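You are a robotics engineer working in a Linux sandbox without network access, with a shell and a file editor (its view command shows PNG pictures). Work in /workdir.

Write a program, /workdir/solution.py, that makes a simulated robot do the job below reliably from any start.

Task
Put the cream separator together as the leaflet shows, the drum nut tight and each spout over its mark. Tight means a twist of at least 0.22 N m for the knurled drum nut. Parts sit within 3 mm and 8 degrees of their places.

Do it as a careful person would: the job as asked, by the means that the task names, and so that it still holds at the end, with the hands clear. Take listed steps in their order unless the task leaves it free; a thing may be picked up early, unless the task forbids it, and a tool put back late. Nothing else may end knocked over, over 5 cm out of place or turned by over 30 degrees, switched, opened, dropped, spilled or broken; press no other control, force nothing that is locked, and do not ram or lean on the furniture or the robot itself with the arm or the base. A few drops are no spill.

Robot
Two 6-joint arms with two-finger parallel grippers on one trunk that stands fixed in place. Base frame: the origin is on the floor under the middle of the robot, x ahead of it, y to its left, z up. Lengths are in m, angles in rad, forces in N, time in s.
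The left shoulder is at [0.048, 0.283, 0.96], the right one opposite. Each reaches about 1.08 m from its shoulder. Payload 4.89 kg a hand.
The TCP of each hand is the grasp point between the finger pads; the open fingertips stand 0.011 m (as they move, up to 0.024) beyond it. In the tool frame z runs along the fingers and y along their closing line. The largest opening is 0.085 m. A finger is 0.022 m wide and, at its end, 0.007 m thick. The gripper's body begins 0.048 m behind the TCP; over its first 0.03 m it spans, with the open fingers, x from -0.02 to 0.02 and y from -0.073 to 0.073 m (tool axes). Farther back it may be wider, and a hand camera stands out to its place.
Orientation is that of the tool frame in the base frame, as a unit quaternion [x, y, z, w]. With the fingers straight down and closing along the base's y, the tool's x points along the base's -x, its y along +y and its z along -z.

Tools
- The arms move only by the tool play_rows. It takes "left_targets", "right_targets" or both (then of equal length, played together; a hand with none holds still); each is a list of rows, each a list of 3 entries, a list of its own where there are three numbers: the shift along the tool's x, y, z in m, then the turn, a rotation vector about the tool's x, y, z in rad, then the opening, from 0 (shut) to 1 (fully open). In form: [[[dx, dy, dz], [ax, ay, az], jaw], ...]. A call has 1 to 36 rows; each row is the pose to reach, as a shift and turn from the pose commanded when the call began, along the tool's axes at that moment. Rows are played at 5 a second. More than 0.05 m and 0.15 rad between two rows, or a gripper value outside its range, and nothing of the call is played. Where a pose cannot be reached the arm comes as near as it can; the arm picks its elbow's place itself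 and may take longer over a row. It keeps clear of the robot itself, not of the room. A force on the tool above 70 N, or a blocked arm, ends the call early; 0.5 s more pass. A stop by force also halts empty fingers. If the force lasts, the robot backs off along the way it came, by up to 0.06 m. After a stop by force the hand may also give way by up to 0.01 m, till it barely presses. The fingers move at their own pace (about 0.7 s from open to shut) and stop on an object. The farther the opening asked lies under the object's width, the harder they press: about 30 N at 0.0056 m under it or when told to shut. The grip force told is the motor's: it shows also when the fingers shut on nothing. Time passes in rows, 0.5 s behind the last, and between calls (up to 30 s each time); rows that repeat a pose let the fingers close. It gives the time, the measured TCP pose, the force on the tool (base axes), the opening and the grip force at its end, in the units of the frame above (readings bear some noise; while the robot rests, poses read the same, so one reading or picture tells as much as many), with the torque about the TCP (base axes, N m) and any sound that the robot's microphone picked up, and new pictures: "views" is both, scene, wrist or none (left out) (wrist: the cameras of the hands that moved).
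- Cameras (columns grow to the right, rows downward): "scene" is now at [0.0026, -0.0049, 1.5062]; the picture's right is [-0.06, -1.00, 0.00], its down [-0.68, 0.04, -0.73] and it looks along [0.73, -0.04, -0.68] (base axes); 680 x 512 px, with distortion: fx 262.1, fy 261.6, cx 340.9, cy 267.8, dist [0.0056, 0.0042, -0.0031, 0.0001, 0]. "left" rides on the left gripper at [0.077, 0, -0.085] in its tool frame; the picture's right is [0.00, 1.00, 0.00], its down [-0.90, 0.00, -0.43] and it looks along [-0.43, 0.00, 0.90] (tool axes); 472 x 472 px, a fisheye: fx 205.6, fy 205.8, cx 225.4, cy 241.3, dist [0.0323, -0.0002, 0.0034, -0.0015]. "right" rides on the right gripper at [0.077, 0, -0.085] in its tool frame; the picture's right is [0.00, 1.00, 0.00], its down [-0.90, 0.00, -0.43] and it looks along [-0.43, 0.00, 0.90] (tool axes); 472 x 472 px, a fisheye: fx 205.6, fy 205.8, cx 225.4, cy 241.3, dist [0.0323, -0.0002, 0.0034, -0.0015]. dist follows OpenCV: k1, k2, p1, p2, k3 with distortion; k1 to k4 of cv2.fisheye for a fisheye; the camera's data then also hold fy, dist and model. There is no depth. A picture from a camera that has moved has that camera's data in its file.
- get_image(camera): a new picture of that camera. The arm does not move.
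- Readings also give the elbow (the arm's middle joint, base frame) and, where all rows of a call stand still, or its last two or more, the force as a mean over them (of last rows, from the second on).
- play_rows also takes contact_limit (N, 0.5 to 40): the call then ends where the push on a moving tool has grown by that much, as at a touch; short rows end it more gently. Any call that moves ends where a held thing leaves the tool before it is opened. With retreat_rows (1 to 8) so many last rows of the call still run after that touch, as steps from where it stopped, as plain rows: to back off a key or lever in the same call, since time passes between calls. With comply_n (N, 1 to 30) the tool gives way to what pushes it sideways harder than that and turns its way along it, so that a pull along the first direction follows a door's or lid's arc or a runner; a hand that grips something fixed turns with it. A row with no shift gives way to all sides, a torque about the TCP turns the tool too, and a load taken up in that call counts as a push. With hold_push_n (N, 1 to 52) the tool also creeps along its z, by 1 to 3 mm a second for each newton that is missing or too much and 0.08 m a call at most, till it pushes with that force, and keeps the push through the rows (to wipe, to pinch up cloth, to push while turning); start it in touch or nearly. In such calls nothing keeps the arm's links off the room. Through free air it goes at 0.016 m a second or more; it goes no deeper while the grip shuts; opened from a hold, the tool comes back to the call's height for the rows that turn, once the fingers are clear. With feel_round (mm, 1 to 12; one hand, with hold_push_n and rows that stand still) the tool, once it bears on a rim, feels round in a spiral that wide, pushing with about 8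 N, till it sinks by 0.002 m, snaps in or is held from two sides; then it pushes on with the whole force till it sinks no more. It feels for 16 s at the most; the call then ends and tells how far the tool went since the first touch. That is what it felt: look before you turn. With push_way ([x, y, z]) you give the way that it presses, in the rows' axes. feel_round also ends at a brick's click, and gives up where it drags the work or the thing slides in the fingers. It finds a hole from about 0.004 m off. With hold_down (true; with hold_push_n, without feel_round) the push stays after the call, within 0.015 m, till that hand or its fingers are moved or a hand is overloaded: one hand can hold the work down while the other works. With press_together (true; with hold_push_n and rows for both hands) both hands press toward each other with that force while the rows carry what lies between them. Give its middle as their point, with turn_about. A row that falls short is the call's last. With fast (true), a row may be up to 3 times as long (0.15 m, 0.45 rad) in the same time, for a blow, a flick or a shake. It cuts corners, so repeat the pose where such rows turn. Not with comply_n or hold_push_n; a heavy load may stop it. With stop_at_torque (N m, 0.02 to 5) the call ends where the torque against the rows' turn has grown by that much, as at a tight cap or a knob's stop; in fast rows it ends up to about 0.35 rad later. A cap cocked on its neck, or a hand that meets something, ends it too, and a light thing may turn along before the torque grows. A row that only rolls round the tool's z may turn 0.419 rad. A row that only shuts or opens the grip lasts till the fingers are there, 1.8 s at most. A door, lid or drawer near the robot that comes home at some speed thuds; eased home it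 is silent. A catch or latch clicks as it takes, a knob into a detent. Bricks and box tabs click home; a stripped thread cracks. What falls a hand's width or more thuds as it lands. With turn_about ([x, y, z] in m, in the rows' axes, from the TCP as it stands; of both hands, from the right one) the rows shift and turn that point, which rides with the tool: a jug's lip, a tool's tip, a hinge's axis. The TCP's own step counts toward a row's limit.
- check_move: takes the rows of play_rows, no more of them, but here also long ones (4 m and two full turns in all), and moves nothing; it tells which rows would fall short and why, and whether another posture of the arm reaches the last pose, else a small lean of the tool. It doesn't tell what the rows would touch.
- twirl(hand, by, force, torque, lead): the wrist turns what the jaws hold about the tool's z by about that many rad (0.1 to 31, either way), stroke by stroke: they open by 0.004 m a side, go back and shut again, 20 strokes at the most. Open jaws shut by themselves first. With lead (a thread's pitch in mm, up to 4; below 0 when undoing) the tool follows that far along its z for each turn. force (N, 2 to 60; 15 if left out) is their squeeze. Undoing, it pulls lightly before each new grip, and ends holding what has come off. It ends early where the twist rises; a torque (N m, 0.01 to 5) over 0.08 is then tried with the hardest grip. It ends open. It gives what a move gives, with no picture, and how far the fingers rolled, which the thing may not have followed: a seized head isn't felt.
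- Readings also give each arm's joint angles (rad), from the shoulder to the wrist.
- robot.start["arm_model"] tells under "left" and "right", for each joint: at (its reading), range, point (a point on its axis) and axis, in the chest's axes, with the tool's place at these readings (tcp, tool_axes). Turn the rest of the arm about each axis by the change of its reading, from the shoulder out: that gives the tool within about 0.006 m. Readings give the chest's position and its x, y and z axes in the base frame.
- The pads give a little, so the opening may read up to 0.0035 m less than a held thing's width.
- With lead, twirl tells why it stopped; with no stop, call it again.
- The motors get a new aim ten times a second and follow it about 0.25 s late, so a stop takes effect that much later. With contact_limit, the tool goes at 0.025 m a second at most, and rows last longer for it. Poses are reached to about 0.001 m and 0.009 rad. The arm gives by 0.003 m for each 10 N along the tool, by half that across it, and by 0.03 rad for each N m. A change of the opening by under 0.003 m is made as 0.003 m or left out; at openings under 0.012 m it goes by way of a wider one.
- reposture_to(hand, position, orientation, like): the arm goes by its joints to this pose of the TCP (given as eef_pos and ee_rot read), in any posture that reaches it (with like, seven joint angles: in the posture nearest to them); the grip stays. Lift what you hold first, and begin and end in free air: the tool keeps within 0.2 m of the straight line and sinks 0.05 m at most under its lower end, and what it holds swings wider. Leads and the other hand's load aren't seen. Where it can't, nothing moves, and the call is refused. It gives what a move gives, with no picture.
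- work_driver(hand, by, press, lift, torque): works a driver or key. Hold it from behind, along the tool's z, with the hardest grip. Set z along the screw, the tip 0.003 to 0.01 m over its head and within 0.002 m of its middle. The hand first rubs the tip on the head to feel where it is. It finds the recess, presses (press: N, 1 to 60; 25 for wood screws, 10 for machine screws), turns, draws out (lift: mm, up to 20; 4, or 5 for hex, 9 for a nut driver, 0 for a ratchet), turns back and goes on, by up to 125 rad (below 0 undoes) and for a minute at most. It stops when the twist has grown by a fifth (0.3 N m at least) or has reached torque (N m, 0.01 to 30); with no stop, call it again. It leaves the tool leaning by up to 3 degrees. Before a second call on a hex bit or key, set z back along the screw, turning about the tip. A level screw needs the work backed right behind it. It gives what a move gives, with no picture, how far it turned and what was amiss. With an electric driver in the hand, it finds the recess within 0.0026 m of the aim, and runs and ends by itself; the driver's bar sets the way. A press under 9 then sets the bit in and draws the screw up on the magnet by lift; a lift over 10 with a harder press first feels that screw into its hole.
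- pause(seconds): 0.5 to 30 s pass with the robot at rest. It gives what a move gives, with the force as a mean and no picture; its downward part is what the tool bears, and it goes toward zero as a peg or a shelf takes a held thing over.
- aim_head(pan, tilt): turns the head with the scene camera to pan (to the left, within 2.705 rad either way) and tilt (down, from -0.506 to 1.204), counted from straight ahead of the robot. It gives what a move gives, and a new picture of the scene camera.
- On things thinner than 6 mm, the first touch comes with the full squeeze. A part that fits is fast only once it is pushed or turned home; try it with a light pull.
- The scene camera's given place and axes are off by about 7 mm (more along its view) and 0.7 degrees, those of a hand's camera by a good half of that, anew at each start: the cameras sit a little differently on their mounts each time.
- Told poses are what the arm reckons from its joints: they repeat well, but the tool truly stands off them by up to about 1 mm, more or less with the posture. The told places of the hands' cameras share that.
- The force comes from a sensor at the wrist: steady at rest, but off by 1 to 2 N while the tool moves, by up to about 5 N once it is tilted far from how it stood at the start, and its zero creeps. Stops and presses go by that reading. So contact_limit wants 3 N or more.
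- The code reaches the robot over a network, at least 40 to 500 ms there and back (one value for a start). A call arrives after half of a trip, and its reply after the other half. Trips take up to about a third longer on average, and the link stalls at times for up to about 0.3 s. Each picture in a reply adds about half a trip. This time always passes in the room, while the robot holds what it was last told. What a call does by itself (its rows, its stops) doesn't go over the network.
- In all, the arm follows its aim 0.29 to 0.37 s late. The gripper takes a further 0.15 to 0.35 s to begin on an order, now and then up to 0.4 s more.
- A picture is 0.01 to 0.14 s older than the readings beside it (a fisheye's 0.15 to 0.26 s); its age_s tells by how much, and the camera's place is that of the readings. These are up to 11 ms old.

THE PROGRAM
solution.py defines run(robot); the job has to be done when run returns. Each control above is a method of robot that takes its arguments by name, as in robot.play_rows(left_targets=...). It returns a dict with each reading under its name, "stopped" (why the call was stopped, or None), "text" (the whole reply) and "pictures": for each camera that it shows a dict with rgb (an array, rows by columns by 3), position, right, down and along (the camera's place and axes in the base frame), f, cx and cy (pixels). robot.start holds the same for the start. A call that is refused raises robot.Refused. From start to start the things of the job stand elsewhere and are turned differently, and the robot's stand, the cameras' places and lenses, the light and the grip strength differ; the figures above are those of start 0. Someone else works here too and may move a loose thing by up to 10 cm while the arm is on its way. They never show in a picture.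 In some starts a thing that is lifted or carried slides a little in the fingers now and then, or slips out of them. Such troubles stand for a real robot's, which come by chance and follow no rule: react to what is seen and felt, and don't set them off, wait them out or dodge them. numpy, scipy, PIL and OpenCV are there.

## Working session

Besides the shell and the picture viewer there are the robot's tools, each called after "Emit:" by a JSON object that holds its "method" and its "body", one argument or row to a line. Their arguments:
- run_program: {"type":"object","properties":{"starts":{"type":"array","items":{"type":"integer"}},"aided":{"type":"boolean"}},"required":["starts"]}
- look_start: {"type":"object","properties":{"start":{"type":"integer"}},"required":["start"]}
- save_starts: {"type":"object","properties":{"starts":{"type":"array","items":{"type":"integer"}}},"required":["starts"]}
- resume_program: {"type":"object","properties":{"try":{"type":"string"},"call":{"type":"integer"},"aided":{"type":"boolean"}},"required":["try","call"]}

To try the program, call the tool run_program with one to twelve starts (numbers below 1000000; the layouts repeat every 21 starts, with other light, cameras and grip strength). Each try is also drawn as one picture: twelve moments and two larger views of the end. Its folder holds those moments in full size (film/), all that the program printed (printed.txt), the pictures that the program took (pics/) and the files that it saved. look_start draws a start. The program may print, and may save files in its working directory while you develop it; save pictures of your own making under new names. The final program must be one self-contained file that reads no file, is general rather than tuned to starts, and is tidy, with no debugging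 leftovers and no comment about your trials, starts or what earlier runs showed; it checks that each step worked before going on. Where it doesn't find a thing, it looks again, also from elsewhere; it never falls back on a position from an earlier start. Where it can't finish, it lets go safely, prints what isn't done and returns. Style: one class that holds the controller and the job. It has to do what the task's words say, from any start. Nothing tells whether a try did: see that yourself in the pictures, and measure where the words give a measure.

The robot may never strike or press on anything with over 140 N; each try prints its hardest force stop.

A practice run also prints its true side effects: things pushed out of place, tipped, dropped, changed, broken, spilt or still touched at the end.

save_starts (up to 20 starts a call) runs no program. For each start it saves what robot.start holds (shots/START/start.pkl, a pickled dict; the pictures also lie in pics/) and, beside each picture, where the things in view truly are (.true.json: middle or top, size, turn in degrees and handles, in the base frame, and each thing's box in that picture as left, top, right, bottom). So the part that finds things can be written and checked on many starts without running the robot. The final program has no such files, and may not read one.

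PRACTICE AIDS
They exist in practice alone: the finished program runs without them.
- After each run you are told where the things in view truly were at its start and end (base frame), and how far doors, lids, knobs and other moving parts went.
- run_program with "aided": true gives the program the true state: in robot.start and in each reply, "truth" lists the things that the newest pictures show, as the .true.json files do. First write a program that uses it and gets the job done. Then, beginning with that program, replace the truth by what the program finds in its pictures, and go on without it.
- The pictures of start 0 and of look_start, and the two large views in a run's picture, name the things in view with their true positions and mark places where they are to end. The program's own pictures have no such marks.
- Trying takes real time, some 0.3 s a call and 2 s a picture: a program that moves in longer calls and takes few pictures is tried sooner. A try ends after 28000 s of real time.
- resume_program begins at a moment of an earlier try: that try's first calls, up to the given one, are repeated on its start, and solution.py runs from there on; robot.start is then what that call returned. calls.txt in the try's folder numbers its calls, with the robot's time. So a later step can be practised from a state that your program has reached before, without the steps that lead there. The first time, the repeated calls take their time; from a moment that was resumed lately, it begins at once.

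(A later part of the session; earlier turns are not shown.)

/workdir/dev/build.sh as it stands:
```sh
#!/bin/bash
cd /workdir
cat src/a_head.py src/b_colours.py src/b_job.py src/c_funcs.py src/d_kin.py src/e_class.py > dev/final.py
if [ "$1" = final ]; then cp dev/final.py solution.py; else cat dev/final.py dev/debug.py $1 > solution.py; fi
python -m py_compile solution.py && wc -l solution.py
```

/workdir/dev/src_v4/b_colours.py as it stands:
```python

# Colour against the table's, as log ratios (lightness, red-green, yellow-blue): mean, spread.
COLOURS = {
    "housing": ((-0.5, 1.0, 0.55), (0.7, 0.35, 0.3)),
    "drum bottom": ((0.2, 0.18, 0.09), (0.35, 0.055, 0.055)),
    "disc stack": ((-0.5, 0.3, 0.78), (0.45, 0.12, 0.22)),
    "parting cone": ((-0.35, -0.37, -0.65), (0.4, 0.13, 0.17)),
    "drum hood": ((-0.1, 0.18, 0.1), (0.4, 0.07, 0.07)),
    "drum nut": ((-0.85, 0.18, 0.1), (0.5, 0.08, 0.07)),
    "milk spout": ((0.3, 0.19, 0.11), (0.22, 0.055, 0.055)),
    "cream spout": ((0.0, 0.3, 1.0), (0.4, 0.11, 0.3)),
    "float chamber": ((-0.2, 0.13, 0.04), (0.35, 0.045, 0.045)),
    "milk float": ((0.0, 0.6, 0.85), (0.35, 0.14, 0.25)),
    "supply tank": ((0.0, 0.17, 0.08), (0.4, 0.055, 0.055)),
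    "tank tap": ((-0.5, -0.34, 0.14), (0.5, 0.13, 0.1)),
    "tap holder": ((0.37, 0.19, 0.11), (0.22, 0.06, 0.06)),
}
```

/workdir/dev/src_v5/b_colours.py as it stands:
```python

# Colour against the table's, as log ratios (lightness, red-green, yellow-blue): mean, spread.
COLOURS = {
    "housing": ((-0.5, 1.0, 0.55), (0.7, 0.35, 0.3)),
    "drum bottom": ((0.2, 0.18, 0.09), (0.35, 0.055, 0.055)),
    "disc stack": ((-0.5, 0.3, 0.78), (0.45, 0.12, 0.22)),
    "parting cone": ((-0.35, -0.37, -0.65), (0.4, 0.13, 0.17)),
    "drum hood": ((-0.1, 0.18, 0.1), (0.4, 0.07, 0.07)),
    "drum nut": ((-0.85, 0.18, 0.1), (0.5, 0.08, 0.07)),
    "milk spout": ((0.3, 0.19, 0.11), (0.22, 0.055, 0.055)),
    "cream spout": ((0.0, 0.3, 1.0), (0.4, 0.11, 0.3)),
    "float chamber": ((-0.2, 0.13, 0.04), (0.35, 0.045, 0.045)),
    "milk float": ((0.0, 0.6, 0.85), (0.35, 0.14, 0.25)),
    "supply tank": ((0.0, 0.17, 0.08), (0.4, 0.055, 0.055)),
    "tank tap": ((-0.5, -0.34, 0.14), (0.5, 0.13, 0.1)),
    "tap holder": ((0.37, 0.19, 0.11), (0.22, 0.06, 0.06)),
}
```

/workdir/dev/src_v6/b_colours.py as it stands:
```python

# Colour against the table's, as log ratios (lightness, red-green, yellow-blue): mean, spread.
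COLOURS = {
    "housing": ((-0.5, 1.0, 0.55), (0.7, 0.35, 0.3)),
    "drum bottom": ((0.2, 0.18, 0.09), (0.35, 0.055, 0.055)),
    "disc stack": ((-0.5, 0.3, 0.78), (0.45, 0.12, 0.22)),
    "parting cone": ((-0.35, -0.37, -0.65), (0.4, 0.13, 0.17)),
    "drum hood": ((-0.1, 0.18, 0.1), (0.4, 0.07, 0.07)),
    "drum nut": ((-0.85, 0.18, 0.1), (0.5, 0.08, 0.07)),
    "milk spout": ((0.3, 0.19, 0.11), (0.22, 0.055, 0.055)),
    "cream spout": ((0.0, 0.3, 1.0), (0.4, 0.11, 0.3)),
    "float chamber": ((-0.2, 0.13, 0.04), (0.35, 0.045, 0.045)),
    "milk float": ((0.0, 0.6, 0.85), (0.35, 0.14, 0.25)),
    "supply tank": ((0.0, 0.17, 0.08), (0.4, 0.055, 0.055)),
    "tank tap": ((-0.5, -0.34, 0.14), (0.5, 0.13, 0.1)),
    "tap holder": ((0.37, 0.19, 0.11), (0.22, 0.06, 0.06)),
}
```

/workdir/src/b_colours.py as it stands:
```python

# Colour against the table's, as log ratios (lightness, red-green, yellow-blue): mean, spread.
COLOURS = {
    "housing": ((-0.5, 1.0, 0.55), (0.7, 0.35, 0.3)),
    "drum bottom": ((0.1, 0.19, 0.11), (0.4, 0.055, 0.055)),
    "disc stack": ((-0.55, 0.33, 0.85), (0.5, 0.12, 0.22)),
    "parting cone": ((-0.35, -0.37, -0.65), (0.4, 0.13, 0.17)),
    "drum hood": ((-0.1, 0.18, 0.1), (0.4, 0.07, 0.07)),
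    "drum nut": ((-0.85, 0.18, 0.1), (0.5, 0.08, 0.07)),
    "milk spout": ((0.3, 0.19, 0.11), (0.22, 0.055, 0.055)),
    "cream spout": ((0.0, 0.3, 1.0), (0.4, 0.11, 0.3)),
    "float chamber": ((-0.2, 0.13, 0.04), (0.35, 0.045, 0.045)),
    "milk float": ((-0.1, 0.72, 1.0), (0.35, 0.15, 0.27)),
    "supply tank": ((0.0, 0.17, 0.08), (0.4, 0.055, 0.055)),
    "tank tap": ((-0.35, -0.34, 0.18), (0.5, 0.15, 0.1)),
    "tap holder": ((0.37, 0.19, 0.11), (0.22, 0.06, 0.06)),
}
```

```bash
cd /workdir && grep -v "jaw\|  load\|play_rows" runs/029_start18/trace.txt | cut -c1-190; cp solution.py /tmp/last.py; python dev/mkresume.py 023_start17 452 "milk float" && dev/build.sh dev/resume.py
```

```text
#0 t=0 RECOVER resumed
#2 t=1655 FIND AGAIN tank tap [ 0.8 -0.1  1.1]
#14 t=1681   locate tank tap 0.44 [  3.9 -58.3 197.7] tilt 84.2 yaw 133 true [-21.4 -19.7 180. ] tilt 84 yaw -234.0 31.8s
#14 t=1681 FOUND tank tap [  3.9 -58.3 197.7] tilt 84.2 yaw 123 true [-21.4 -19.7 180. ] tilt 84 yaw -234.0
#27 t=1723   sits supply tank True edge [77.4 82.8 80.2 75.7 84.4 86.2 87.  85.8] [-0.7 -0.4  0.6 -1.1  2.5 12.5] true [  0.6   0.3 178. ] tilt 0 yaw -232.0
#27 t=1723 INSPECT 10 10 milk spout 0.38 -1.5 0 yaw -230.0 cream spout 0.37 0.8 0 yaw -130.0
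#27 t=1723 NOPLAN tank tap [  3.9 -58.3 197.7] tilt 84.2 yaw 123
#27 t=1723 PUSH tank tap
#27 t=1723 FAILED there is no way to take hold of the tank tap
#27 t=1723 RECOVER there is no way to take hold of the tank tap
#29 t=1730 FIND AGAIN tank tap [ 0.8 -0.1  0.9]
#42 t=1764   locate tank tap 0.48 [  3.8 -58.1 198.7] tilt 84.5 yaw 141 true [-21.4 -19.7 180. ] tilt 84 yaw -234.0 34.7s
#42 t=1764 FOUND tank tap [  3.8 -58.1 198.7] tilt 84.5 yaw 123 true [-21.4 -19.7 180. ] tilt 84 yaw -234.0
#55 t=1806   sits supply tank True edge [77.9 82.5 80.  76.1 85.8 85.2 86.4 84.9] [-0.7 -0.4  0.5 -1.7  2.5 19.4] true [  0.6   0.3 178. ] tilt 0 yaw -232.0
#55 t=1806 INSPECT 10 10 milk spout 0.42 0.0 0 yaw -230.0 cream spout 0.37 0.8 0 yaw -130.0
#55 t=1806 NOPLAN tank tap [  3.8 -58.1 198.7] tilt 84.5 yaw 123
#55 t=1806 PUSH tank tap
#55 t=1806 FAILED there is no way to take hold of the tank tap
#55 t=1806 RECOVER there is no way to take hold of the tank tap
#57 t=1813 FIND AGAIN tank tap [ 0.8 -0.1  0.9]
#70 t=1847   locate tank tap 0.49 [  3.7 -58.  198.3] tilt 84.2 yaw 131 true [-21.4 -19.7 180. ] tilt 84 yaw -234.0 35.4s
#70 t=1847 FOUND tank tap [  3.7 -58.  198.3] tilt 84.2 yaw 123 true [-21.4 -19.7 180. ] tilt 84 yaw -234.0
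#83 t=1888   sits supply tank True edge [76.7 82.2 79.7 76.  85.4 86.1 87.4 85.4] [-0.7 -0.5  0.5 -1.4  2.6  9.2] true [  0.6   0.3 178. ] tilt 0 yaw -232.0
#83 t=1888 INSPECT 10 10 milk spout 0.41 0.0 0 yaw -230.0 cream spout 0.36 0.8 0 yaw -130.0
#83 t=1888 NOPLAN tank tap [  3.7 -58.  198.3] tilt 84.2 yaw 123
#83 t=1888 PUSH tank tap
#83 t=1888 FAILED there is no way to take hold of the tank tap
#83 t=1888 RECOVER there is no way to take hold of the tank tap
#85 t=1895 FIND AGAIN tank tap [ 0.8 -0.1  0.9]
#98 t=1929   locate tank tap 0.49 [  3.5 -57.7 197.6] tilt 83.9 yaw 126 true [-21.4 -19.7 180. ] tilt 84 yaw -234.0 34.9s
#98 t=1929 FOUND tank tap [  3.5 -57.7 197.6] tilt 83.9 yaw 123 true [-21.4 -19.7 180. ] tilt 84 yaw -234.0
#111 t=1971   sits supply tank True edge [77.8 81.8 80.9 76.4 86.3 86.2 85.2 85.8] [-0.8 -0.5  0.5 -1.6  2.   7.9] true [  0.6   0.3 178. ] tilt 0 yaw -232.0
#111 t=1971 INSPECT 10 10 milk spout 0.39 0.0 0 yaw -230.0 cream spout 0.35 0.8 0 yaw -130.0
#111 t=1971 NOPLAN tank tap [  3.5 -57.7 197.6] tilt 83.9 yaw 123
#111 t=1971 PUSH tank tap
#111 t=1971 FAILED there is no way to take hold of the tank tap
#111 t=1971 RECOVER there is no way to take hold of the tank tap
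#113 t=1978 FIND AGAIN tank tap [ 0.8 -0.1  0.9]
#126 t=2012   locate tank tap 0.49 [  3.6 -57.8 197.7] tilt 84.1 yaw 138 true [-21.4 -19.7 180. ] tilt 84 yaw -234.0 35.2s
#126 t=2012 FOUND tank tap [  3.6 -57.8 197.7] tilt 84.1 yaw 123 true [-21.4 -19.7 180. ] tilt 84 yaw -234.0
#139 t=2054   sits supply tank True edge [77.  81.8 80.1 75.8 85.4 85.2 86.9 85.8] [-0.7 -0.5  0.5 -1.5  1.6 14.6] true [  0.6   0.3 178. ] tilt 0 yaw -232.0
#139 t=2054 INSPECT 10 10 milk spout 0.42 -1.5 0 yaw -230.0 cream spout 0.34 0.8 0 yaw -130.0
#139 t=2054 NOPLAN tank tap [  3.6 -57.8 197.7] tilt 84.1 yaw 123
#139 t=2054 PUSH tank tap
#139 t=2054 FAILED there is no way to take hold of the tank tap
#139 t=2054 RECOVER there is no way to take hold of the tank tap
#141 t=2061 FIND AGAIN tank tap [ 0.8 -0.1  0.9]
#154 t=2096   locate tank tap 0.48 [  3.8 -58.1 198.5] tilt 84.2 yaw 146 true [-21.4 -19.7 180. ] tilt 84 yaw -234.0 34.1s
#154 t=2096 FOUND tank tap [  3.8 -58.1 198.5] tilt 84.2 yaw 123 true [-21.4 -19.7 180. ] tilt 84 yaw -234.0
#167 t=2137   sits supply tank True edge [77.2 83.4 81.7 75.8 85.4 85.7 87.4 85.4] [-0.8 -0.4  0.6 -0.8  1.4 19.3] true [  0.6   0.3 178. ] tilt 0 yaw -232.0
#167 t=2137 INSPECT 10 10 milk spout 0.42 0.0 0 yaw -230.0 cream spout 0.38 0.8 0 yaw -130.0
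#167 t=2137 NOPLAN tank tap [  3.8 -58.1 198.5] tilt 84.2 yaw 123
#167 t=2137 PUSH tank tap
#167 t=2137 FAILED there is no way to take hold of the tank tap
#167 t=2137 RECOVER there is no way to take hold of the tank tap
#169 t=2144 FIND AGAIN tank tap [ 0.8 -0.1  0.9]
#182 t=2178   locate tank tap 0.50 [  3.5 -58.  197.5] tilt 83.6 yaw 126 true [-21.4 -19.7 180. ] tilt 84 yaw -234.0 33.2s
#182 t=2178 FOUND tank tap [  3.5 -58.  197.5] tilt 83.6 yaw 123 true [-21.4 -19.7 180. ] tilt 84 yaw -234.0
#195 t=2219   sits supply tank True edge [76.8 82.6 80.3 77.3 85.4 86.2 86.9 84.9] [-0.8 -0.5  0.4 -2.2  1.9 18.2] true [  0.6   0.3 178. ] tilt 0 yaw -232.0
#195 t=2219 INSPECT 10 10 milk spout 0.42 -1.5 0 yaw -230.0 cream spout 0.36 0.8 0 yaw -130.0
#195 t=2219 PLAN tank tap left value -9.12 detour 2 w 26 lean 80 world 15   [  3.5 -58.  197.5] tilt 83.6 yaw 123 2.5s
#199 t=2237   sight tank tap ev 0.55 edge 0.77 [  2.4 -57.3 197.5] tilt 83.6 yaw 123 true [-21.4 -19.7 180. ] tilt 84 yaw -234.0
#203 t=2242   sight tank tap ev 0.50 edge 0.77 [  2.6 -57.5 197.5] tilt 83.6 yaw 123 true [-21.4 -19.7 180. ] tilt 84 yaw -234.0
#204 t=2246   guarded False off goal [-0.3 -0.7 -0. ] F [ 0.7  0.6 -1.1]
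#213 t=2265   guarded True off goal [-0.2  0.8  5.8] F [ 1.6  1.5 -0.4]
#215 t=2270 FIND AGAIN tank tap [0.8 0.1 0.7]
#227 t=2296   locate tank tap 0.35 [-35.3 160.5   3.6] tilt 84.7 yaw -170 true [-80.4 161.3 -10. ] tilt 85 yaw -178.0 28.5s
#227 t=2296 FOUND tank tap [-35.3 160.5   3.6] tilt 84.7 yaw 180 true [-80.4 161.3 -10. ] tilt 85 yaw -178.0
#227 t=2296 SET DOWN tank tap [-35.3 160.5   3.6] tilt 84.7 yaw 180
#240 t=2337   sits supply tank True edge [81.4 84.7 82.2 75.6 87.7 85.7 87.4 87.3] [-0.7 -0.4  0.3 -1.6  1.4 25.9] true [  0.6   0.3 178. ] tilt 0 yaw -232.0
#240 t=2337 INSPECT 10 10 milk spout 0.44 0.0 0 yaw -230.0 cream spout 0.37 0.8 0 yaw -130.0
#240 t=2337 PLAN tank tap left value 1.37 detour 0 w 26 lean 64 world 21   [-35.3 160.5   3.6] tilt 84.7 yaw 180 1.3s
#244 t=2353   sight tank tap ev 0.42 edge 0.61 [-32.8 161.3   3.6] tilt 84.7 yaw -180 true [-80.4 161.3 -10. ] tilt 85 yaw -178.0
#248 t=2358   sight tank tap ev 0.40 edge 0.61 [-33.  160.9   3.6] tilt 84.7 yaw 180 true [-80.4 161.3 -10. ] tilt 85 yaw -178.0
#249 t=2362   guarded False off goal [-0.3  0.3 -0.1] F [2.2 0.8 0.6]
#262 t=2393   guarded True off goal [-0.1 -0.   4.5] F [1.3 0.5 2.2]
#265 t=2397 SEATED tank tap true [ -0.4   0.3 192. ] tilt 0 yaw -55.0
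#265 t=2397   check tank tap edge 0.67 share 0.82 fit 0.72 [  1.1   0.2   0.8   5.6 -14.5   0.5] true [ -0.4   0.3 192. ] tilt 0 yaw -55.0
#279 t=2435   sits tank tap True edge [48.9 66.3 59.7 53.1 77.  76.8 84.7 86. ] [ 0.7  0.6  0.5  6.1 -1.9 -3.9] true [ -0.4   0.3 192. ] tilt 0 yaw -55.0
#279 t=2435 INSPECT 11 11 milk spout 0.42 0.0 0 yaw -230.0 cream spout 0.36 0.8 0 yaw -130.0
2047 solution.py
```

```bash
cd /workdir && ls dev dev/bench src && cat dev/build.sh && tail -30 dev/bench/v7b.txt; ls dev/bench/done7; wc -l src/* dev/solution_v6.py
```

```text
dev:
__pycache__
base.py
bench
bench.py
build.sh
bundle.py
cal0.pkl
cal0.py
cal1.py
cal6.pkl
cal_tmp.pkl
caltest.py
cands.py
db1.py
debug.py
drops.py
ed.py
ed2.py
err.py
explore1.py
explore2.py
final.py
fit.py
fl1.py
fl2.py
geo.py
hard.py
heat.py
lg.py
loc.py
map1.py
map2.py
mkbench.py
mkghost.py
mkresume.py
nutflip.py
o.png
o1.txt
o2.txt
o_caught.png
off.py
plan_all.py
rank1.py
rank2.py
rest_mc.py
rest_plan.py
rests.pkl
resume.py
sheet.py
show.py
show2.py
solution_v5.py
solution_v6.py
src_v1
src_v2
src_v3
src_v4
src_v5
src_v6
sum.py
t1.py
t2.py
t3.py
t4.py
t5.py
t6.py
tap1.pkl
tap1.py
tap2.py
tap3.pkl
tap3.py
truecal.pkl
truecal.py
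truth.py
truth_fit.py
under.pkl
variants.py
vis.py
x.py

dev/bench:
cases.pkl
done7
g7.pkl
g7.txt
ghosts.pkl
rank1.pkl
true.pkl
v6.pkl
v6.txt
v7.pkl
v7.txt
v7b.pkl
v7b.txt

src:
a_head.py
b_colours.py
b_job.py
c_funcs.py
d_kin.py
e_class.py
#!/bin/bash
cd /workdir
cat src/a_head.py src/b_colours.py src/b_job.py src/c_funcs.py src/d_kin.py src/e_class.py > dev/final.py
if [ "$1" = final ]; then cp dev/final.py solution.py; else cat dev/final.py dev/debug.py $1 > solution.py; fi
python -m py_compile solution.py && wc -l solution.py
right 222 of 225 clear 211 likely 220 time 8.4
weak  25 014_start11 float chamber true [ 182. -311.   20.]/180 got [ 182. -312.   20.]/180 good 0.26 bad 0.13
WRONG 39 014_start8 drum hood true [  2.   4. 126.]/17 got [ -0.  -0. 129.]/3 good 0.01 bad 0.12
weak  77 019_start10 drum bottom true [-201.   98.   25.]/122 got [-201.   98.   25.]/122 good 0.22 bad 0.02
WRONG 86 019_start10 cream spout true [-24. -26. 114.]/0 got [-76. -65.  81.]/63 good 0.00 bad 0.02
WRONG 111 019_start5 tank tap true [  79. -115.   10.]/84 got [  71. -117.   45.]/178 good 0.00 bad 0.06
dev/bench/done7
    60 src/a_head.py
    17 src/b_colours.py
    44 src/b_job.py
   746 src/c_funcs.py
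   283 src/d_kin.py
   724 src/e_class.py
  1849 dev/solution_v6.py
  3723 total
```

```bash
cd /workdir && sed -n 1,400p src/e_class.py
```

```text
class SeparatorAssembler:
    """Drives the two arms, one at a time, keeps track of the parts and does the job."""

    def __init__(self, robot):
        self.robot = robot
        self.reading = robot.start
        self.models = {name: build_model(name) for name in OUTLINES}
        self.grips = {name: grips_on(self.models[name]) for name in STEPS}
        self.hand = HANDS[0]
        self.aim = self.tool()
        self.opening = FULL_OPENING
        self.load = None
        self.mount = dict.fromkeys(HANDS, CAMERA_MOUNT)
        self.table_colour = {}
        self.housing = {}
        self.marks = {}
        self.leaflet = np.empty((0, 3))
        self.table = None
        self.poses = {}
        self.seated = []
        self.refuted = []
        self.failed_grips = []
        self.nut_axis = UP
        self.random = np.random.default_rng(0)

    # Moving

    def tool(self):
        pose = pose_of(self.reading[self.hand + "_eef_pos"])
        pose[:3, :3] = Rotation.from_quat(self.reading[self.hand + "_ee_rot"]).as_matrix()
        return pose

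    def width(self):
        return self.reading[self.hand + "_gripper_width"]

    def play(self, tools, **options):
        """Plays tool poses as rows. Returns why that was stopped, or None."""
        tools, stopped = list(tools), None
        while tools and not stopped:
            changes = np.array([change_between(self.aim, tool) for tool in tools[:36]])
            count = np.r_[np.linalg.norm(changes[:, 3:], axis=1) < 2.9, False].argmin()
            jaw = self.opening / FULL_OPENING
            rows = [[change[:3].tolist(), change[3:].tolist(), jaw] for change in changes[:count]]
            try:
                self.reading = self.robot.play_rows(**{self.hand + "_targets": rows}, **options)
            except self.robot.Refused as refusal:
                raise StepFailed(f"a move was refused ({refusal})") from refusal
            stopped = self.reading["stopped"]
            self.aim = self.tool() if stopped or "hold_push_n" in options else tools[count - 1]
            tools = tools[count:]
            if self.load and stopped:
                self.reading = self.robot.pause(seconds=0.5)
            if self.load and self.width() < self.load.grip.width / 2:
                name, self.load = self.load.name, None
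                raise StepFailed(f"the {name} slipped out of the fingers")
        return stopped

    def move(self, goal, step=0.03, **options):
        goal = within_reach(self.hand, goal, 0.0005)
        return self.play([*between(self.hand, self.aim, goal, step), goal], **options)

    def settle(self, goal):
        """Goes the last bit to a pose in free air, as exactly as the arm can."""
        for _ in range(3):
            self.move(goal, 0.015)
            error = change_between(goal, self.tool())
            if np.linalg.norm(error[:3]) < 0.6 * MM and np.linalg.norm(error[3:]) < 0.006:
                return
            self.aim = goal @ nudge(0.8 * error)

    def set_opening(self, opening):
        self.opening = opening
        self.play([self.aim] * 3)

    def surfaces(self, names):
        clouds = [transform(self.poses[name], self.models[name].cloud) for name in names]
        return np.vstack(clouds + [self.leaflet])

    def obstacles(self, *left_out):
        return cKDTree(self.surfaces(name for name in self.poses if name not in left_out))

    def travel(self, goal):
        """Goes to a pose in free air by a path that keeps clear of the things."""
        goal, load = within_reach(self.hand, goal, 0.001), None
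        if self.load:
            load = transform(self.load.pose, some(self.models[self.load.name].cloud, 400))
        path, lack = find_path(self.hand, self.aim, goal, max(self.opening, self.width()),
                               self.obstacles(), load, self.table, self.random)
        if self.play(path, **({"contact_limit": 8} if lack > 0.6 else {})):
            raise StepFailed(f"the {self.hand} hand was stopped on its way")
        error = change_between(goal, self.tool())
        if np.linalg.norm(error[:3]) > 0.02:
            self.aim = self.tool()
            raise StepFailed(f"the {self.hand} hand has fallen short of its goal")
        self.aim = goal @ nudge(0.7 * error)

    def park(self):
        self.travel(parking_pose(self.hand))

    def take_turn(self, hand):
        """Makes this hand the working one, with the other one parked."""
        if hand != self.hand:
            self.park()
            self.hand = hand
            self.aim, self.opening = self.tool(), min(self.width(), FULL_OPENING)

    # Seeing

    def look(self):
        hand = self.hand
        picture = self.robot.get_image(camera=hand)["pictures"][hand]
        left, _, right = np.linalg.svd(np.column_stack(
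            [picture[key] for key in ("right", "down", "along")]))
        tool = self.tool()
        tool[:3, :3] = left @ right @ CAMERA_MOUNT[:3, :3].T
        view = make_view(picture, tool, self.mount[hand], self.width(), self.table_colour.get(hand))
        self.table_colour.setdefault(hand, view.table)
        return hidden_by(view, self.surfaces(["housing"] + self.seated)) if self.seated else view

    def look_from(self, tool):
        self.travel(tool)
        self.play([self.aim])
        return self.look()

    def overview(self):
        """Finds the table, the leaflet and, roughly, the housing with the head's camera."""
        model = self.models["housing"]
        self.take_turn(HANDS[1])
        self.take_turn(HANDS[0])
        for pan, tilt in ((0, 0.72), (0.15, 0.85), (-0.15, 0.6)):
            view = make_view(self.robot.aim_head(pan=pan, tilt=tilt)["pictures"]["scene"])
            self.table = find_table(view)
            pose, score = search([view], model, self.free_spots("housing"))
            if score > 0.25:
                self.poses["housing"], self.leaflet = pose, find_leaflet(view)
                return
        raise StepFailed("the housing is not to be seen")

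    def calibrate(self):
        """Measures the housing, a spout's mark and the camera's mount with the working hand."""
        hand, model, housing = self.hand, self.models["housing"], self.poses["housing"]
        side, spout = SIDE[hand], "milk spout" if hand == "left" else "cream spout"
        above = housing[:3, 3] + (-0.02, side * 0.03, 0.16)
        views = [self.look_from(tool_pose(above, side * yaw)) for yaw in (1.5, 0, -1.9)]
        housing, _ = best_pose(views, model, poses_round(housing, 0.04, 0.004))
        views.append(self.look_from(side_view(housing, -side * 0.87)))
        mount, housing = fit_mount(views, self.mount[hand], model, housing)
        if support(views, model, housing) < 0.3:
            raise StepFailed("the housing could not be measured")
        self.mount[hand], self.housing[hand], self.poses["housing"] = mount, housing, housing
        for yaw in (-0.4, -1.3, 0.2, None):
            self.marks[spout], score = find_mark(views, housing, spout)
            if score > 0.7:
                return
            if yaw is None:
                raise StepFailed(f"the mark for the {spout} is not to be seen")
            views.append(self.look_from(side_view(housing, side * yaw)))

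    def survey(self, hand, x=0.83):
        """Pictures of one hand's side of the table."""
        self.take_turn(hand)
        self.opening = FULL_OPENING
        height = max(1.03, self.stack_top() + 0.08)
        middle = self.poses["housing"][1, 3] / 2
        return [self.look_from(tool_pose((x, middle + SIDE[hand] * y, height), 0, 0.15))
                for y in (0.15, 0.45)]

    def has_room(self, name, spots):
        """Whether the part could stand at each spot: on the table and not in another thing."""
        room = inset(self.table, spots) > 0
        for other, pose in self.poses.items():
            if other != name and {name, other} != {"tank tap", "tap holder"}:
                apart = 0.8 * (self.models[other].radius + self.models[name].radius)
                room &= np.linalg.norm((spots - pose[:3, 3])[..., :2], axis=-1) > apart
        return room

    def free_spots(self, name, near=None):
        spots = table_spots()
        spots = spots[self.has_room(name, spots)]
        return spots if near is None else spots[np.hypot(*(spots - near)[:, :2].T) < 0.13]

    def find_parts(self, views, names):
        """Notes where the named things stand on the table, the clearest ones first."""
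        found = {name: search(views, self.models[name], self.free_spots(name)) for name in names}
        while found:
            name = max(found, key=lambda key: found[key][1])
            pose, score = found.pop(name)
            if score < LIKELY:
                break
            if self.has_room(name, pose[:3, 3]):
                self.poses[name] = pose
            else:
                found[name] = search(views, self.models[name], self.free_spots(name))

    def look_round(self, place):
        """Pictures of a place from four sides."""
        self.take_turn("left" if place[1] > self.poses["housing"][1, 3] else "right")
        self.opening, things, views = FULL_OPENING, self.obstacles(), []
        over = shifted(tool_pose((*place[:2], TABLE + 0.17)), np.arange(0, 0.3, 0.02)[:, None] * UP)
        for roll in (-2.3, -0.8, 0.8, 2.3):
            yaw = arm_posture(self.hand, over[0]).heading + roll
            tools = within_reach(self.hand, over @ pose_of(yaw=-yaw) @ pose_of((0.03, 0, 0)), 0.01)
            gaps = clearance(self.hand, tools, FULL_OPENING, things)
            views.append(self.look_from(tools[gaps.clip(max=0.035).argmax()]))
        return views

    def hiding_places(self, name, near):
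        """Places to look for a lost part: where it was last, then wherever its colour shows."""
        if near is not None:
            yield near
        spots = table_spots()
        unseen = self.has_room(name, spots) & (inset(self.table, spots) > 0.03)
        for x in (0.83, 0.68, 0.95):
            views = self.survey("left", x) + self.survey("right", x)
            known = self.surfaces(other for other in self.poses if other != name)
            views = [hidden_by(view, known, margin=-1) for view in views]
            likely = likelihood_map(views, self.models[name], spots, np.zeros(spots.shape[:2]))
            for _ in range(2):
                place = spots.reshape(-1, 3)[(likely * unseen).argmax()]
                unseen &= np.linalg.norm(spots - place, axis=-1) > 0.1
                yield place
            yield self.poses["housing"][:3, 3]

    def find_near(self, name, place):
        """Looks at a place from all sides; returns the part's likeliest pose and its evidence."""
        model, views = self.models[name], self.look_round(place)
        self.follow_parts(views, name)
        others = [other for other in self.poses if other != name]
        known = self.surfaces(others)
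        views = [without_edges_of(hidden_by(view, known),
                                  [(self.models[other], self.poses[other]) for other in others])
                 for view in views]
        over_seat = np.arange(0, self.drop(name), MM)[:, None] * UP
        guesses = [shifted(self.seats(name, self.hand)[0], over_seat)]
        if len(self.free_spots(name, place)):
            guesses.append(search(views, model, self.free_spots(name, place))[0][None])
        poses, scores = locate(views, model, place, relief_of(known), guesses, self.random)
        for refuted in self.refuted:
            scores[np.abs(poses - refuted)[:, :3, 2:].max(1) @ (1, 30) < 0.6] *= 0.6
        return poses[scores.argmax()], scores.max()

    def find_again(self, name, near=None):
        """Looks for a lost part, however it lies, leaving room for it on top of the stack."""
        self.poses[name] = at_height(self.poses["housing"], self.stack_top())
        visited, best, best_score = [], None, FAINT
        for count, place in enumerate(self.hiding_places(name, near)):
            if all(np.hypot(*(place - other)[:2]) > 0.04 for other in visited):
                visited.append(place)
                pose, score = self.find_near(name, place)
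                if score > best_score:
                    best, best_score = pose, score
            if best_score > (CLEAR if count < 3 else LIKELY if count < 6 else FAINT):
                break
        else:
            del self.poses[name]
            raise StepFailed(f"the {name} is not to be seen")
        # The nut's faces look alike, so it is taken to lie the way up that it was left.
        if name == "drum nut" and best[:3, 2] @ (self.nut_axis + 0.3 * UP) < 0:
            best = best @ pose_of(self.models[name].height * UP, pitch=np.pi)
        self.poses[name] = levelled(self.models[name], best)

    def follow_parts(self, views, *left_out):
        """Follows loose things near the camera that have been moved."""
        for name in self.loose():
            model, pose = self.models[name], self.poses[name]
            if name in left_out or tilt_of(pose) > 0.01 or pose[2, 3] > TABLE + 0.01:
                continue
            in_view = [view for view in views if edge_evidence(view, model, pose)[1] > 0.5]
            if in_view and best_pose(in_view, model, poses_round(pose, 0.002, MM))[1] < 0.2:
                found, score = search(views, model, self.free_spots(name, pose[:3, 3]))
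                if score > CLEAR:
                    self.poses[name] = found

    def measure_load(self):
        """Notes whether and how the held part has slid in the fingers.

        The small dark nut shows too little of itself to tell more than a slide along them.
        """
        load, view = self.load, self.look()
        pose, pads = view.tool @ load.pose, view.tool @ PADS
        spread = SLIDE_SPREAD * (np.eye(6)[2].clip(0.01) if load.name == "drum nut" else 1)
        before = edge_evidence(view, load.model, pose)[0]
        fitted, score = fit_pose(view, load.model, pose, pads, spread)
        if max(score, before) < 0.75 * load.score:
            fits = [(fitted, score + 0.03)] + fit_slides(view, load.model, pose, pads, spread)
            fitted, score = max(fits, key=lambda fit: fit[1])
        if score > 1.1 * before + 0.01:
            load.pose = np.linalg.inv(view.tool) @ fitted

    def in_place(self, name, pose, slack=0.004):
        """Whether a part at this pose is over its seat and no higher above that than slack."""
        offset = (pose - self.seats(name, self.hand)[0]) @ (0, 0, 0.8 * self.models[name].height, 1)
        turn = wrap(yaw_of(pose) - self.marks.get(name, yaw_of(pose)))
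        askew = max(tilt_of(pose), abs(turn))
        return np.hypot(*offset[:2]) < 0.003 and offset[2] < slack and askew < 0.09

    def sits(self, views, name, seat):
        """Whether the pictures show a part on its seat."""
        model = self.models[name]
        starts = shifted(seat, np.outer((0, 0.005, 0.01), UP))
        fits = np.array([fit_freely(views, model, start) for start in starts])
        scores = np.mean([edge_evidence(view, model, fits)[0] for view in views], 0) + (0.04, 0, 0)
        return scores.max() > 0.45 and self.in_place(name, fits[scores.argmax()])

    def inspect(self):
        """Looks the stack over. A part out of place counts as loose again, with all above it."""
        if "drum nut" not in self.seated[:-1]:
            return
        top, place = self.seated[-1], self.poses["housing"][:3, 3]
        views = self.look_round(place)
        views = [hidden_by(view, self.surfaces(self.loose())) for view in views]
        model, seat = self.models[top], self.poses[top]
        of_top = [view for view in views if edge_evidence(view, model, seat)[1] > 0.3]
        if of_top and not self.sits(of_top, top, seat):
            self.find_again(self.seated.pop(), place)
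            self.inspect()
        for name in [name for name in reversed(self.seated) if name in self.marks]:
            _, channel = ring_and_channel(self.models[name])
            pose, score = best_pose(views, channel, spun(self.poses[name], all_round(0.75)))
            if score > FAINT and not self.in_place(name, pose):
                self.poses[name] = pose
                del self.seated[self.seated.index(name):]

    # Planning

    def loose(self):
        return [name for name in self.poses if name not in ("housing", *self.seated)]

    def stack_top(self):
        return max(self.poses[name][2, 3] + self.models[name].height
                   for name in ["housing"] + self.seated)

    def seats(self, name, hand):
        """The poses in which a part is seated: a spout over its mark, others turned any way."""
        yaws = [self.marks[name]] if name in self.marks else all_round(10)
        return spun(self.housing[hand] @ pose_of(STEPS[name] * MM * UP), yaws)

    def drop(self, name):
        """How far above its seat a part has to come in to pass over what is there."""
        return max(self.stack_top() - TABLE - STEPS[name] * MM, 0) + 0.012

    def seating_merits(self, name, things):
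        """For each hand and grip, how well the hand can seat the part when it holds it so."""
        return {hand: [putting_merit(hand, self.seats(name, hand) @ grip.tool, grip, things,
                                     self.drop(name)).max() if grip.seats else -1
                       for grip in self.grips[name]] for hand in HANDS}

    def choices(self, name, pose, seating, things, below=np.inf):
        """The grips with which a part can be taken at a pose, best first.

        A grip's detour is 0 if it seats the part, else 1 more than the rank of its landing.
        Only grips with a detour below the given one are considered.
        """
        choices = []
        for hand in HANDS:
            for grip, putting in zip(self.grips[name], seating[hand]):
                detour = 0 if putting > 0 else 1 + grip.rank
                tools = spun(pose, grip.spins) @ grip.tool
                usable = np.flatnonzero((np.abs(tools[:, 2, 1]) < 0.45) & (tools[:, 2, 2] < -0.25))
                if detour >= below or not len(usable):
                    continue
                tools = tools[usable]
                taking = taking_merit(hand, tools, grip, things)
                values = np.minimum(taking, putting) + 0.3 * (taking + putting)
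                if detour:
                    values = taking - 4 * detour
                    values -= abs(np.subtract(*grip.tilts[0])) if len(grip.tilts) else 9
                lean = np.arccos(np.minimum(-tools[:, 2, 2], 1))
                values -= 0.8 * lean + 3 * np.abs(tools[:, 2, 1])
                values -= grip.handicap + 2 * max(0, -SIDE[hand] * pose[1, 3])
                for failed in self.failed_grips:
                    values -= np.exp(-((tools - failed)[:, :3, :3] ** 2).sum((1, 2)) / 0.2)
                best = np.where(taking > 0, values, -np.inf).argmax()
                if taking[best] > 0:
                    choices.append(altered(
                        grip, hand=hand, detour=detour, value=values[best],
                        tool=np.linalg.inv(pose) @ tools[best],
                        yaw=grip.yaw + grip.spins[usable[best]]))
        return sorted(choices, key=lambda choice: -choice.value)

    def stopover(self, name, grip, held, near):
        """Where to put down a part that is held so, that it can then be taken with a better grip.

        Returns the pose to let go of it in and the pose in which it comes to rest, or None.
        """
        model, things = self.models[name], self.obstacles(name)
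        seating = self.seating_merits(name, things)
        spots = table_spots(0.03)
        spots = spots[inset(self.table, spots) > max(model.radius, model.height) + 0.02]
        room = things.query(spots + 0.01 * UP)[0] - max(model.radius, model.height / 2)
        over = shifted(tool_pose(0.06 * UP), spots)
        slack = {hand: arm_posture(hand, over).slack for hand in HANDS}
        taking = np.max([np.minimum(slack[hand], 0.03 * max(seating[hand])) for hand in HANDS], 0)
        cost = np.hypot(*(spots - near)[:, :2].T) + 6 * np.maximum(0.06 - room, 0)
        cost += 20 * np.maximum(0.03 - np.minimum(slack[grip.hand], taking), 0)
        spots = spots[np.argsort(cost)[:240]] - TABLE * UP
        for group, tilts in product(np.split(spots, (20, 80)), grip.tilts[:3]):
            poses, rests = (
```

```bash
cd /workdir && sed -n 400,724p src/e_class.py
```

```text
            poses, rests = (
                shifted(turned(pose, all_round(15), (0, 0, 0)), group[:, None]).reshape(-1, 4, 4)
                for pose in tilted(model, grip.yaw, tilts))
            points = transform(rests, some(model.cloud, 100))
            gaps = things.query(points, distance_upper_bound=0.04)[0]
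            merits = putting_merit(grip.hand, poses @ np.linalg.inv(held), grip, things, 0.03)
            merits = np.minimum(merits, (gaps.min(1) - 0.015) / 0.02)
            usable = np.flatnonzero(merits > max(0.05, 0.6 * merits.max()))
            for index in some(usable, min(len(usable), 40)):
                choices = self.choices(name, rests[index], seating, things, grip.detour or 1)
                if choices and (choices[0].detour or choices[0].value > 0.3):
                    return poses[index], rests[index]
        return None

    def plan(self, name):
        """The best grip to take a part with: to seat it, or else to put it down more handily."""
        things, pose = self.obstacles(name), self.poses[name]
        for grip in self.choices(name, pose, self.seating_merits(name, things), things)[:12]:
            if not grip.detour or self.stopover(name, grip, np.linalg.inv(grip.tool), pose[:3, 3]):
                return grip
        return None

    # Handling

    def push_aside(self, name):
        """Pushes a part that lies too close to other things to be gripped into the open."""
        points = transform(self.poses[name], some(self.models[name].cloud, 200))
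        things = self.obstacles(name)
        ways = [(hand, *way) for hand in HANDS for way in pushes(hand, points, things, self.table)
                if way[0] > 0]
        if not ways or points[:, 2].min() > TABLE + 0.005:
            raise StepFailed(f"there is no way to take hold of the {name}")
        hand, _, start, way = max(ways, key=lambda entry: entry[1])
        self.take_turn(hand)
        self.set_opening(0)
        self.travel(backed(start, 0.06))
        if not self.move(start, 0.005, contact_limit=6):
            self.move(shifted(start, (PUSH + 0.016) * way), 0.005, contact_limit=10)
        self.move(backed(self.aim, 0.06), 0.012)
        self.find_again(name, points.mean(0) + PUSH * way)

    def sight(self, view, name):
        """Measures a loose part anew in a close picture; returns how far it has moved."""
        model, before = self.models[name], self.poses[name]
        pose = refine([view], model, best_pose([view], model, poses_round(before, 0.004, MM))[0])
        if evidence(view, model, pose) < max(0.12, 0.45 - edge_evidence(view, model, pose)[0]):
            self.refuted.append(before)
            raise StepFailed(f"the {name} is not where it was")
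        self.poses[name] = pose
        return np.linalg.norm(pose[:3, 3] - before[:3, 3])

    def approach(self, name):
        """Brings the open fingers over a loose part, following what is moved. Returns the grip."""
        for _ in range(4):
            grip, known = self.plan(name), dict(self.poses)
            if grip is None:
                self.push_aside(name)
                continue
            self.take_turn(grip.hand)
            self.opening = grip.opening
            view = self.look_from(backed(known[name] @ grip.tool, grip.approach))
            self.follow_parts([view])
            self.sight(view, name)
            if all(np.allclose(pose[:3, 3], self.poses[other][:3, 3], atol=0.006)
                   for other, pose in known.items()):
                return grip
        raise StepFailed(f"the {name} does not stay in its place")

    def grasp(self, name):
        """Shuts the fingers on a loose part and measures how it sits between them."""
        grip, model = self.approach(name), self.models[name]
        self.settle(backed(self.poses[name] @ grip.tool, grip.approach - 0.015))
        if self.sight(self.look(), name) > 0.003:
            raise StepFailed(f"the {name} has moved")
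        self.failed_grips.append(self.poses[name] @ grip.tool)
        if self.move(self.poses[name] @ grip.tool, 0.005, contact_limit=6):
            raise StepFailed(f"the fingers met something on their way to the {name}")
        self.set_opening(0)
        if not -0.004 < self.width() - grip.width < 0.006 or self.width() < 0.0005:
            raise StepFailed(f"the {name} is not between the fingers")
        self.failed_grips.pop()
        view, pose = self.look(), self.poses.pop(name)
        if pose[2, 3] == TABLE and tilt_of(pose) == 0:
            pose = refine([view], model, pose)
        else:
            pose, _ = fit_pose(view, model, view.tool @ np.linalg.inv(grip.tool), view.tool @ PADS,
                               SLIDE_SPREAD)
        model = as_seen(view, model, pose)
        self.load = SimpleNamespace(name=name, grip=grip, pose=np.linalg.inv(view.tool) @ pose,
                                    model=model, score=edge_evidence(view, model, pose)[0])

    def lift(self):
        """Raises the load till it is clear of what it lay on or in, overhangs left aside."""
        start, name, things = self.aim, self.load.name, self.obstacles().data
        points = transform(start @ self.load.pose, self.models[name].cloud)
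        below = things[things[:, 2] < points[:, 2].max() + 0.03]
        sunk = -height_over(relief_of(below), points).min()
        guard = {"contact_limit": 20} if sunk > 0.005 else {}
        if self.move(shifted(start, max(sunk + 0.012, 0.025) * UP), 0.01, **guard):
            self.move(start, 0.005, contact_limit=20)
            self.release()
            raise StepFailed(f"the {name} is caught")
        self.measure_load()

    def lower(self, target, drop):
        """Brings the load down onto a pose till it touches; returns how far above that it ends."""
        load = self.load
        for _ in range(3):
            held = load.pose
            self.settle(shifted(target, drop * UP) @ np.linalg.inv(held))
            self.measure_load()
            if load.pose is held:
                break
        goal = target @ np.linalg.inv(load.pose)
        if load.name == "drum nut":
            load.weight = self.weight()
        self.move(shifted(goal, -0.005 * UP), 0.0025, contact_limit=6)
        return self.tool()[2, 3] - goal[2, 3]

    def release(self):
        """Lets go of the load where it is and draws the hand back."""
        load, self.load = self.load, None
        self.poses[load.name] = self.tool() @ load.pose
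        self.set_opening(load.grip.opening)
        self.move(backed(self.aim, load.grip.approach), 0.012)

    def set_down(self):
        """Puts the load down on a free spot of the table, as nearly upright as its grip allows."""
        load = self.load
        poses = self.stopover(load.name, load.grip, load.pose, self.aim[:3, 3])
        if poses is None:
            raise StepFailed(f"there is no room to set the {load.name} down")
        target, rest = poses
        self.travel(shifted(target, 0.025 * UP) @ np.linalg.inv(load.pose))
        self.lower(target, 0.015)
        self.release()
        self.poses[load.name] = levelled(self.models[load.name], rest)
        if load.name == "drum nut":
            self.nut_axis = rest[:3, 2]
        if tilt_of(target) > 0.01:
            self.find_again(load.name, rest[:3, 3])

    def seat(self):
        """Brings the load to its seat and lets go of it there."""
        load = self.load
        name, drop, seats = load.name, self.drop(load.name), self.seats(load.name, self.hand)
        tools = seats @ np.linalg.inv(load.pose)
        seat = seats[putting_merit(self.hand, tools, load.grip, self.obstacles(), drop).argmax()]
        self.travel(shifted(seat, drop * UP) @ np.linalg.inv(load.pose))
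        self.measure_load()
        for x, y, slack in np.array(SEAT_TRIES) * MM:
            short = self.lower(shifted(seat, (x, y, 0)), drop - 0.006)
            if name == "drum bottom" and 0.0025 < short < 0.018:
                short = self.turn_onto_spindle(seat)
            if self.start_thread(short) if name == "drum nut" else short < slack:
                return self.finish_step(seat)
            self.move(shifted(self.aim, max(drop - short - 0.012, 0.004) * UP), 0.008)
            self.measure_load()
        raise StepFailed(f"the {name} does not go down to its seat")

    def finish_step(self, seat):
        """Lets go of the load on its seat, the nut after tightening it, and checks the result."""
        name = self.load.name
        if name == "drum nut":
            self.tighten(seat)
        self.release()
        if not self.sits([self.look()], name, seat):
            raise StepFailed(f"the {name} does not seem to sit in its place")
        self.note_seated(name, seat)

    def note_seated(self, name, seat):
        self.poses[name], self.refuted, self.failed_grips = seat, [], []
        self.seated.append(name)

    def turn_onto_spindle(self, seat):
        """Turns the drum bottom under a light push till its socket drops over the hexagon."""
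        start, things, yaws = self.aim, self.obstacles(), np.arange(1, 31) * 0.04
        way = max((turned(start, sign * yaws, seat[:3, 3]) for sign in (1, -1)),
                  key=lambda tools: merit(self.hand, tools, self.load.grip.opening, things).min())
        self.play(way, hold_push_n=6, stop_at_torque=0.12, push_way=(-start[2, :3]).tolist())
        self.move(shifted(self.aim, -0.02 * UP), 0.0025, contact_limit=8)
        return (self.tool() @ self.load.pose)[2, 3] - seat[2, 3]

    def weight(self):
        """The downward force on the tool at rest."""
        self.reading = self.robot.pause(seconds=0.6)
        return -self.reading[self.hand + "_contact_force"][2]

    def start_thread(self, short):
        """Turns the nut on the stud's end; returns whether it then holds against a light pull."""
        if short > (NUT_START - STEPS["drum nut"] + 4.5) * MM:
            return False
        start = self.aim
        self.play([start @ pose_of(yaw=0.1 * row) for row in range(1, 21)], hold_push_n=6,
                  stop_at_torque=0.15)
        turned_in = self.aim
        if short + (turned_in - start)[2, 3] < 0.004:
            self.put_nut_aside()
        self.move(shifted(turned_in, 0.007 * UP), 0.003)
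        if self.weight() > self.load.weight + NUT_PULL:
            self.move(turned_in, 0.002)
            return True
        self.move(shifted(start, 0.007 * UP))
        return False

    def put_nut_aside(self):
        """Takes off a nut that slides freely on the stud, as it does when it is upside down."""
        self.lift()
        self.set_down()
        self.nut_axis = -UP
        raise StepFailed("the drum nut is upside down")

    def twirl(self, **options):
        self.reading = self.robot.twirl(hand=self.hand, force=20, **options)
        self.aim, self.opening = self.tool(), min(self.width(), FULL_OPENING)
        return self.reading["stopped"]

    def tighten(self, seat):
        """Screws the nut down till the twist is reached."""
        load, self.load = self.load, None
        for _ in range(4):
            stopped = self.twirl(by=20, torque=NUT_TWIST, lead=NUT_PITCH)
            if stopped:
                break
        else:
            self.set_opening(0)
            self.load = load
            self.put_nut_aside()
        if "rose to the torque" not in stopped:
            raise StepFailed("the drum nut has not come tight")
        if (self.aim @ load.pose)[2, 3] - seat[2, 3] > 0.005:
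            self.twirl(by=-15, lead=-NUT_PITCH)
            raise StepFailed("the drum nut sticks on its thread")
        self.load = load

    def recover(self):
        """After a failed step: sets down what is held, or frees the fingers."""
        if self.load:
            self.lift()
            self.set_down()
        else:
            self.set_opening(min(self.width() + SPARE_OPENING, FULL_OPENING))
            self.move(backed(self.aim, 0.05), 0.01)

    # The job

    def attempt(self, name):
        """Takes a part and seats it, or puts it down more handily, unless it is there already."""
        pose, seat = self.poses[name], self.seats(name, self.hand)[0]
        if name == "drum nut" and self.in_place(name, pose, (NUT_START - STEPS[name] + 1) * MM):
            self.poses[name] = at_height(seat, pose[2, 3])
            self.grasp(name)
            self.finish_step(seat)
        elif name == self.due() and self.in_place(name, pose):
            self.note_seated(name, seat)
        else:
            self.grasp(name)
            self.lift()
            if name == self.due() and not self.load.grip.detour:
                self.seat()
            else:
                self.set_down()

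    def due(self):
        return list(STEPS)[len(self.seated)]

    def next_part(self):
        """The last of the parts that lie loose on the stack, or else the one that is due."""
        offsets = {name: (self.poses[name] - self.poses["housing"])[:3, 3] for name in self.loose()}
        piled = [name for name in STEPS if name in offsets
                 and np.hypot(*offsets[name][:2]) < 0.08 and offsets[name][2] > 0.06]
        return piled[-1] if piled else self.due()

    def take_stock(self, name):
        """After a mishap with a part: frees the hand, finds the part and inspects the stack."""
        for _ in range(3):
            pose = self.poses[name] if name in self.seated else self.poses.pop(name, self.tool())
            near = pose[:3, 3]
            with suppress(StepFailed):
                self.recover()
                if name not in self.poses:
                    self.find_again(name, near)
                return self.inspect()
        raise StepFailed(f"the {name} is lost")

    def assemble(self):
        self.overview()
        views = []
        for hand in HANDS:
            self.take_turn(hand)
            self.calibrate()
            views += self.survey(hand)
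        self.find_parts(views, [name for name in OUTLINES if name != "housing"])
        for name in STEPS:
            if name not in self.poses:
                with suppress(StepFailed):
                    self.find_again(name)
        for _ in range(len(STEPS) + SPARE_ATTEMPTS):
            name = self.next_part()
            try:
                if name not in self.poses:
                    self.find_again(name)
                self.attempt(name)
                self.inspect()
            except StepFailed as failure:
                print(f"Trying again: {failure}.")
                self.take_stock(name)
            if len(self.seated) == len(STEPS):
                return
        raise StepFailed(f"the {self.due()} could not be seated")

    def run(self):
        try:
            self.assemble()
        except (StepFailed, self.robot.Refused) as failure:
            print(f"Stopped: {failure}.")
            print("Not in place:", ", ".join(name for name in STEPS if name not in self.seated))
            with suppress(StepFailed, self.robot.Refused):
                self.recover()
        with suppress(StepFailed):
            self.park()


def run(robot):
    SeparatorAssembler(robot).run()
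```

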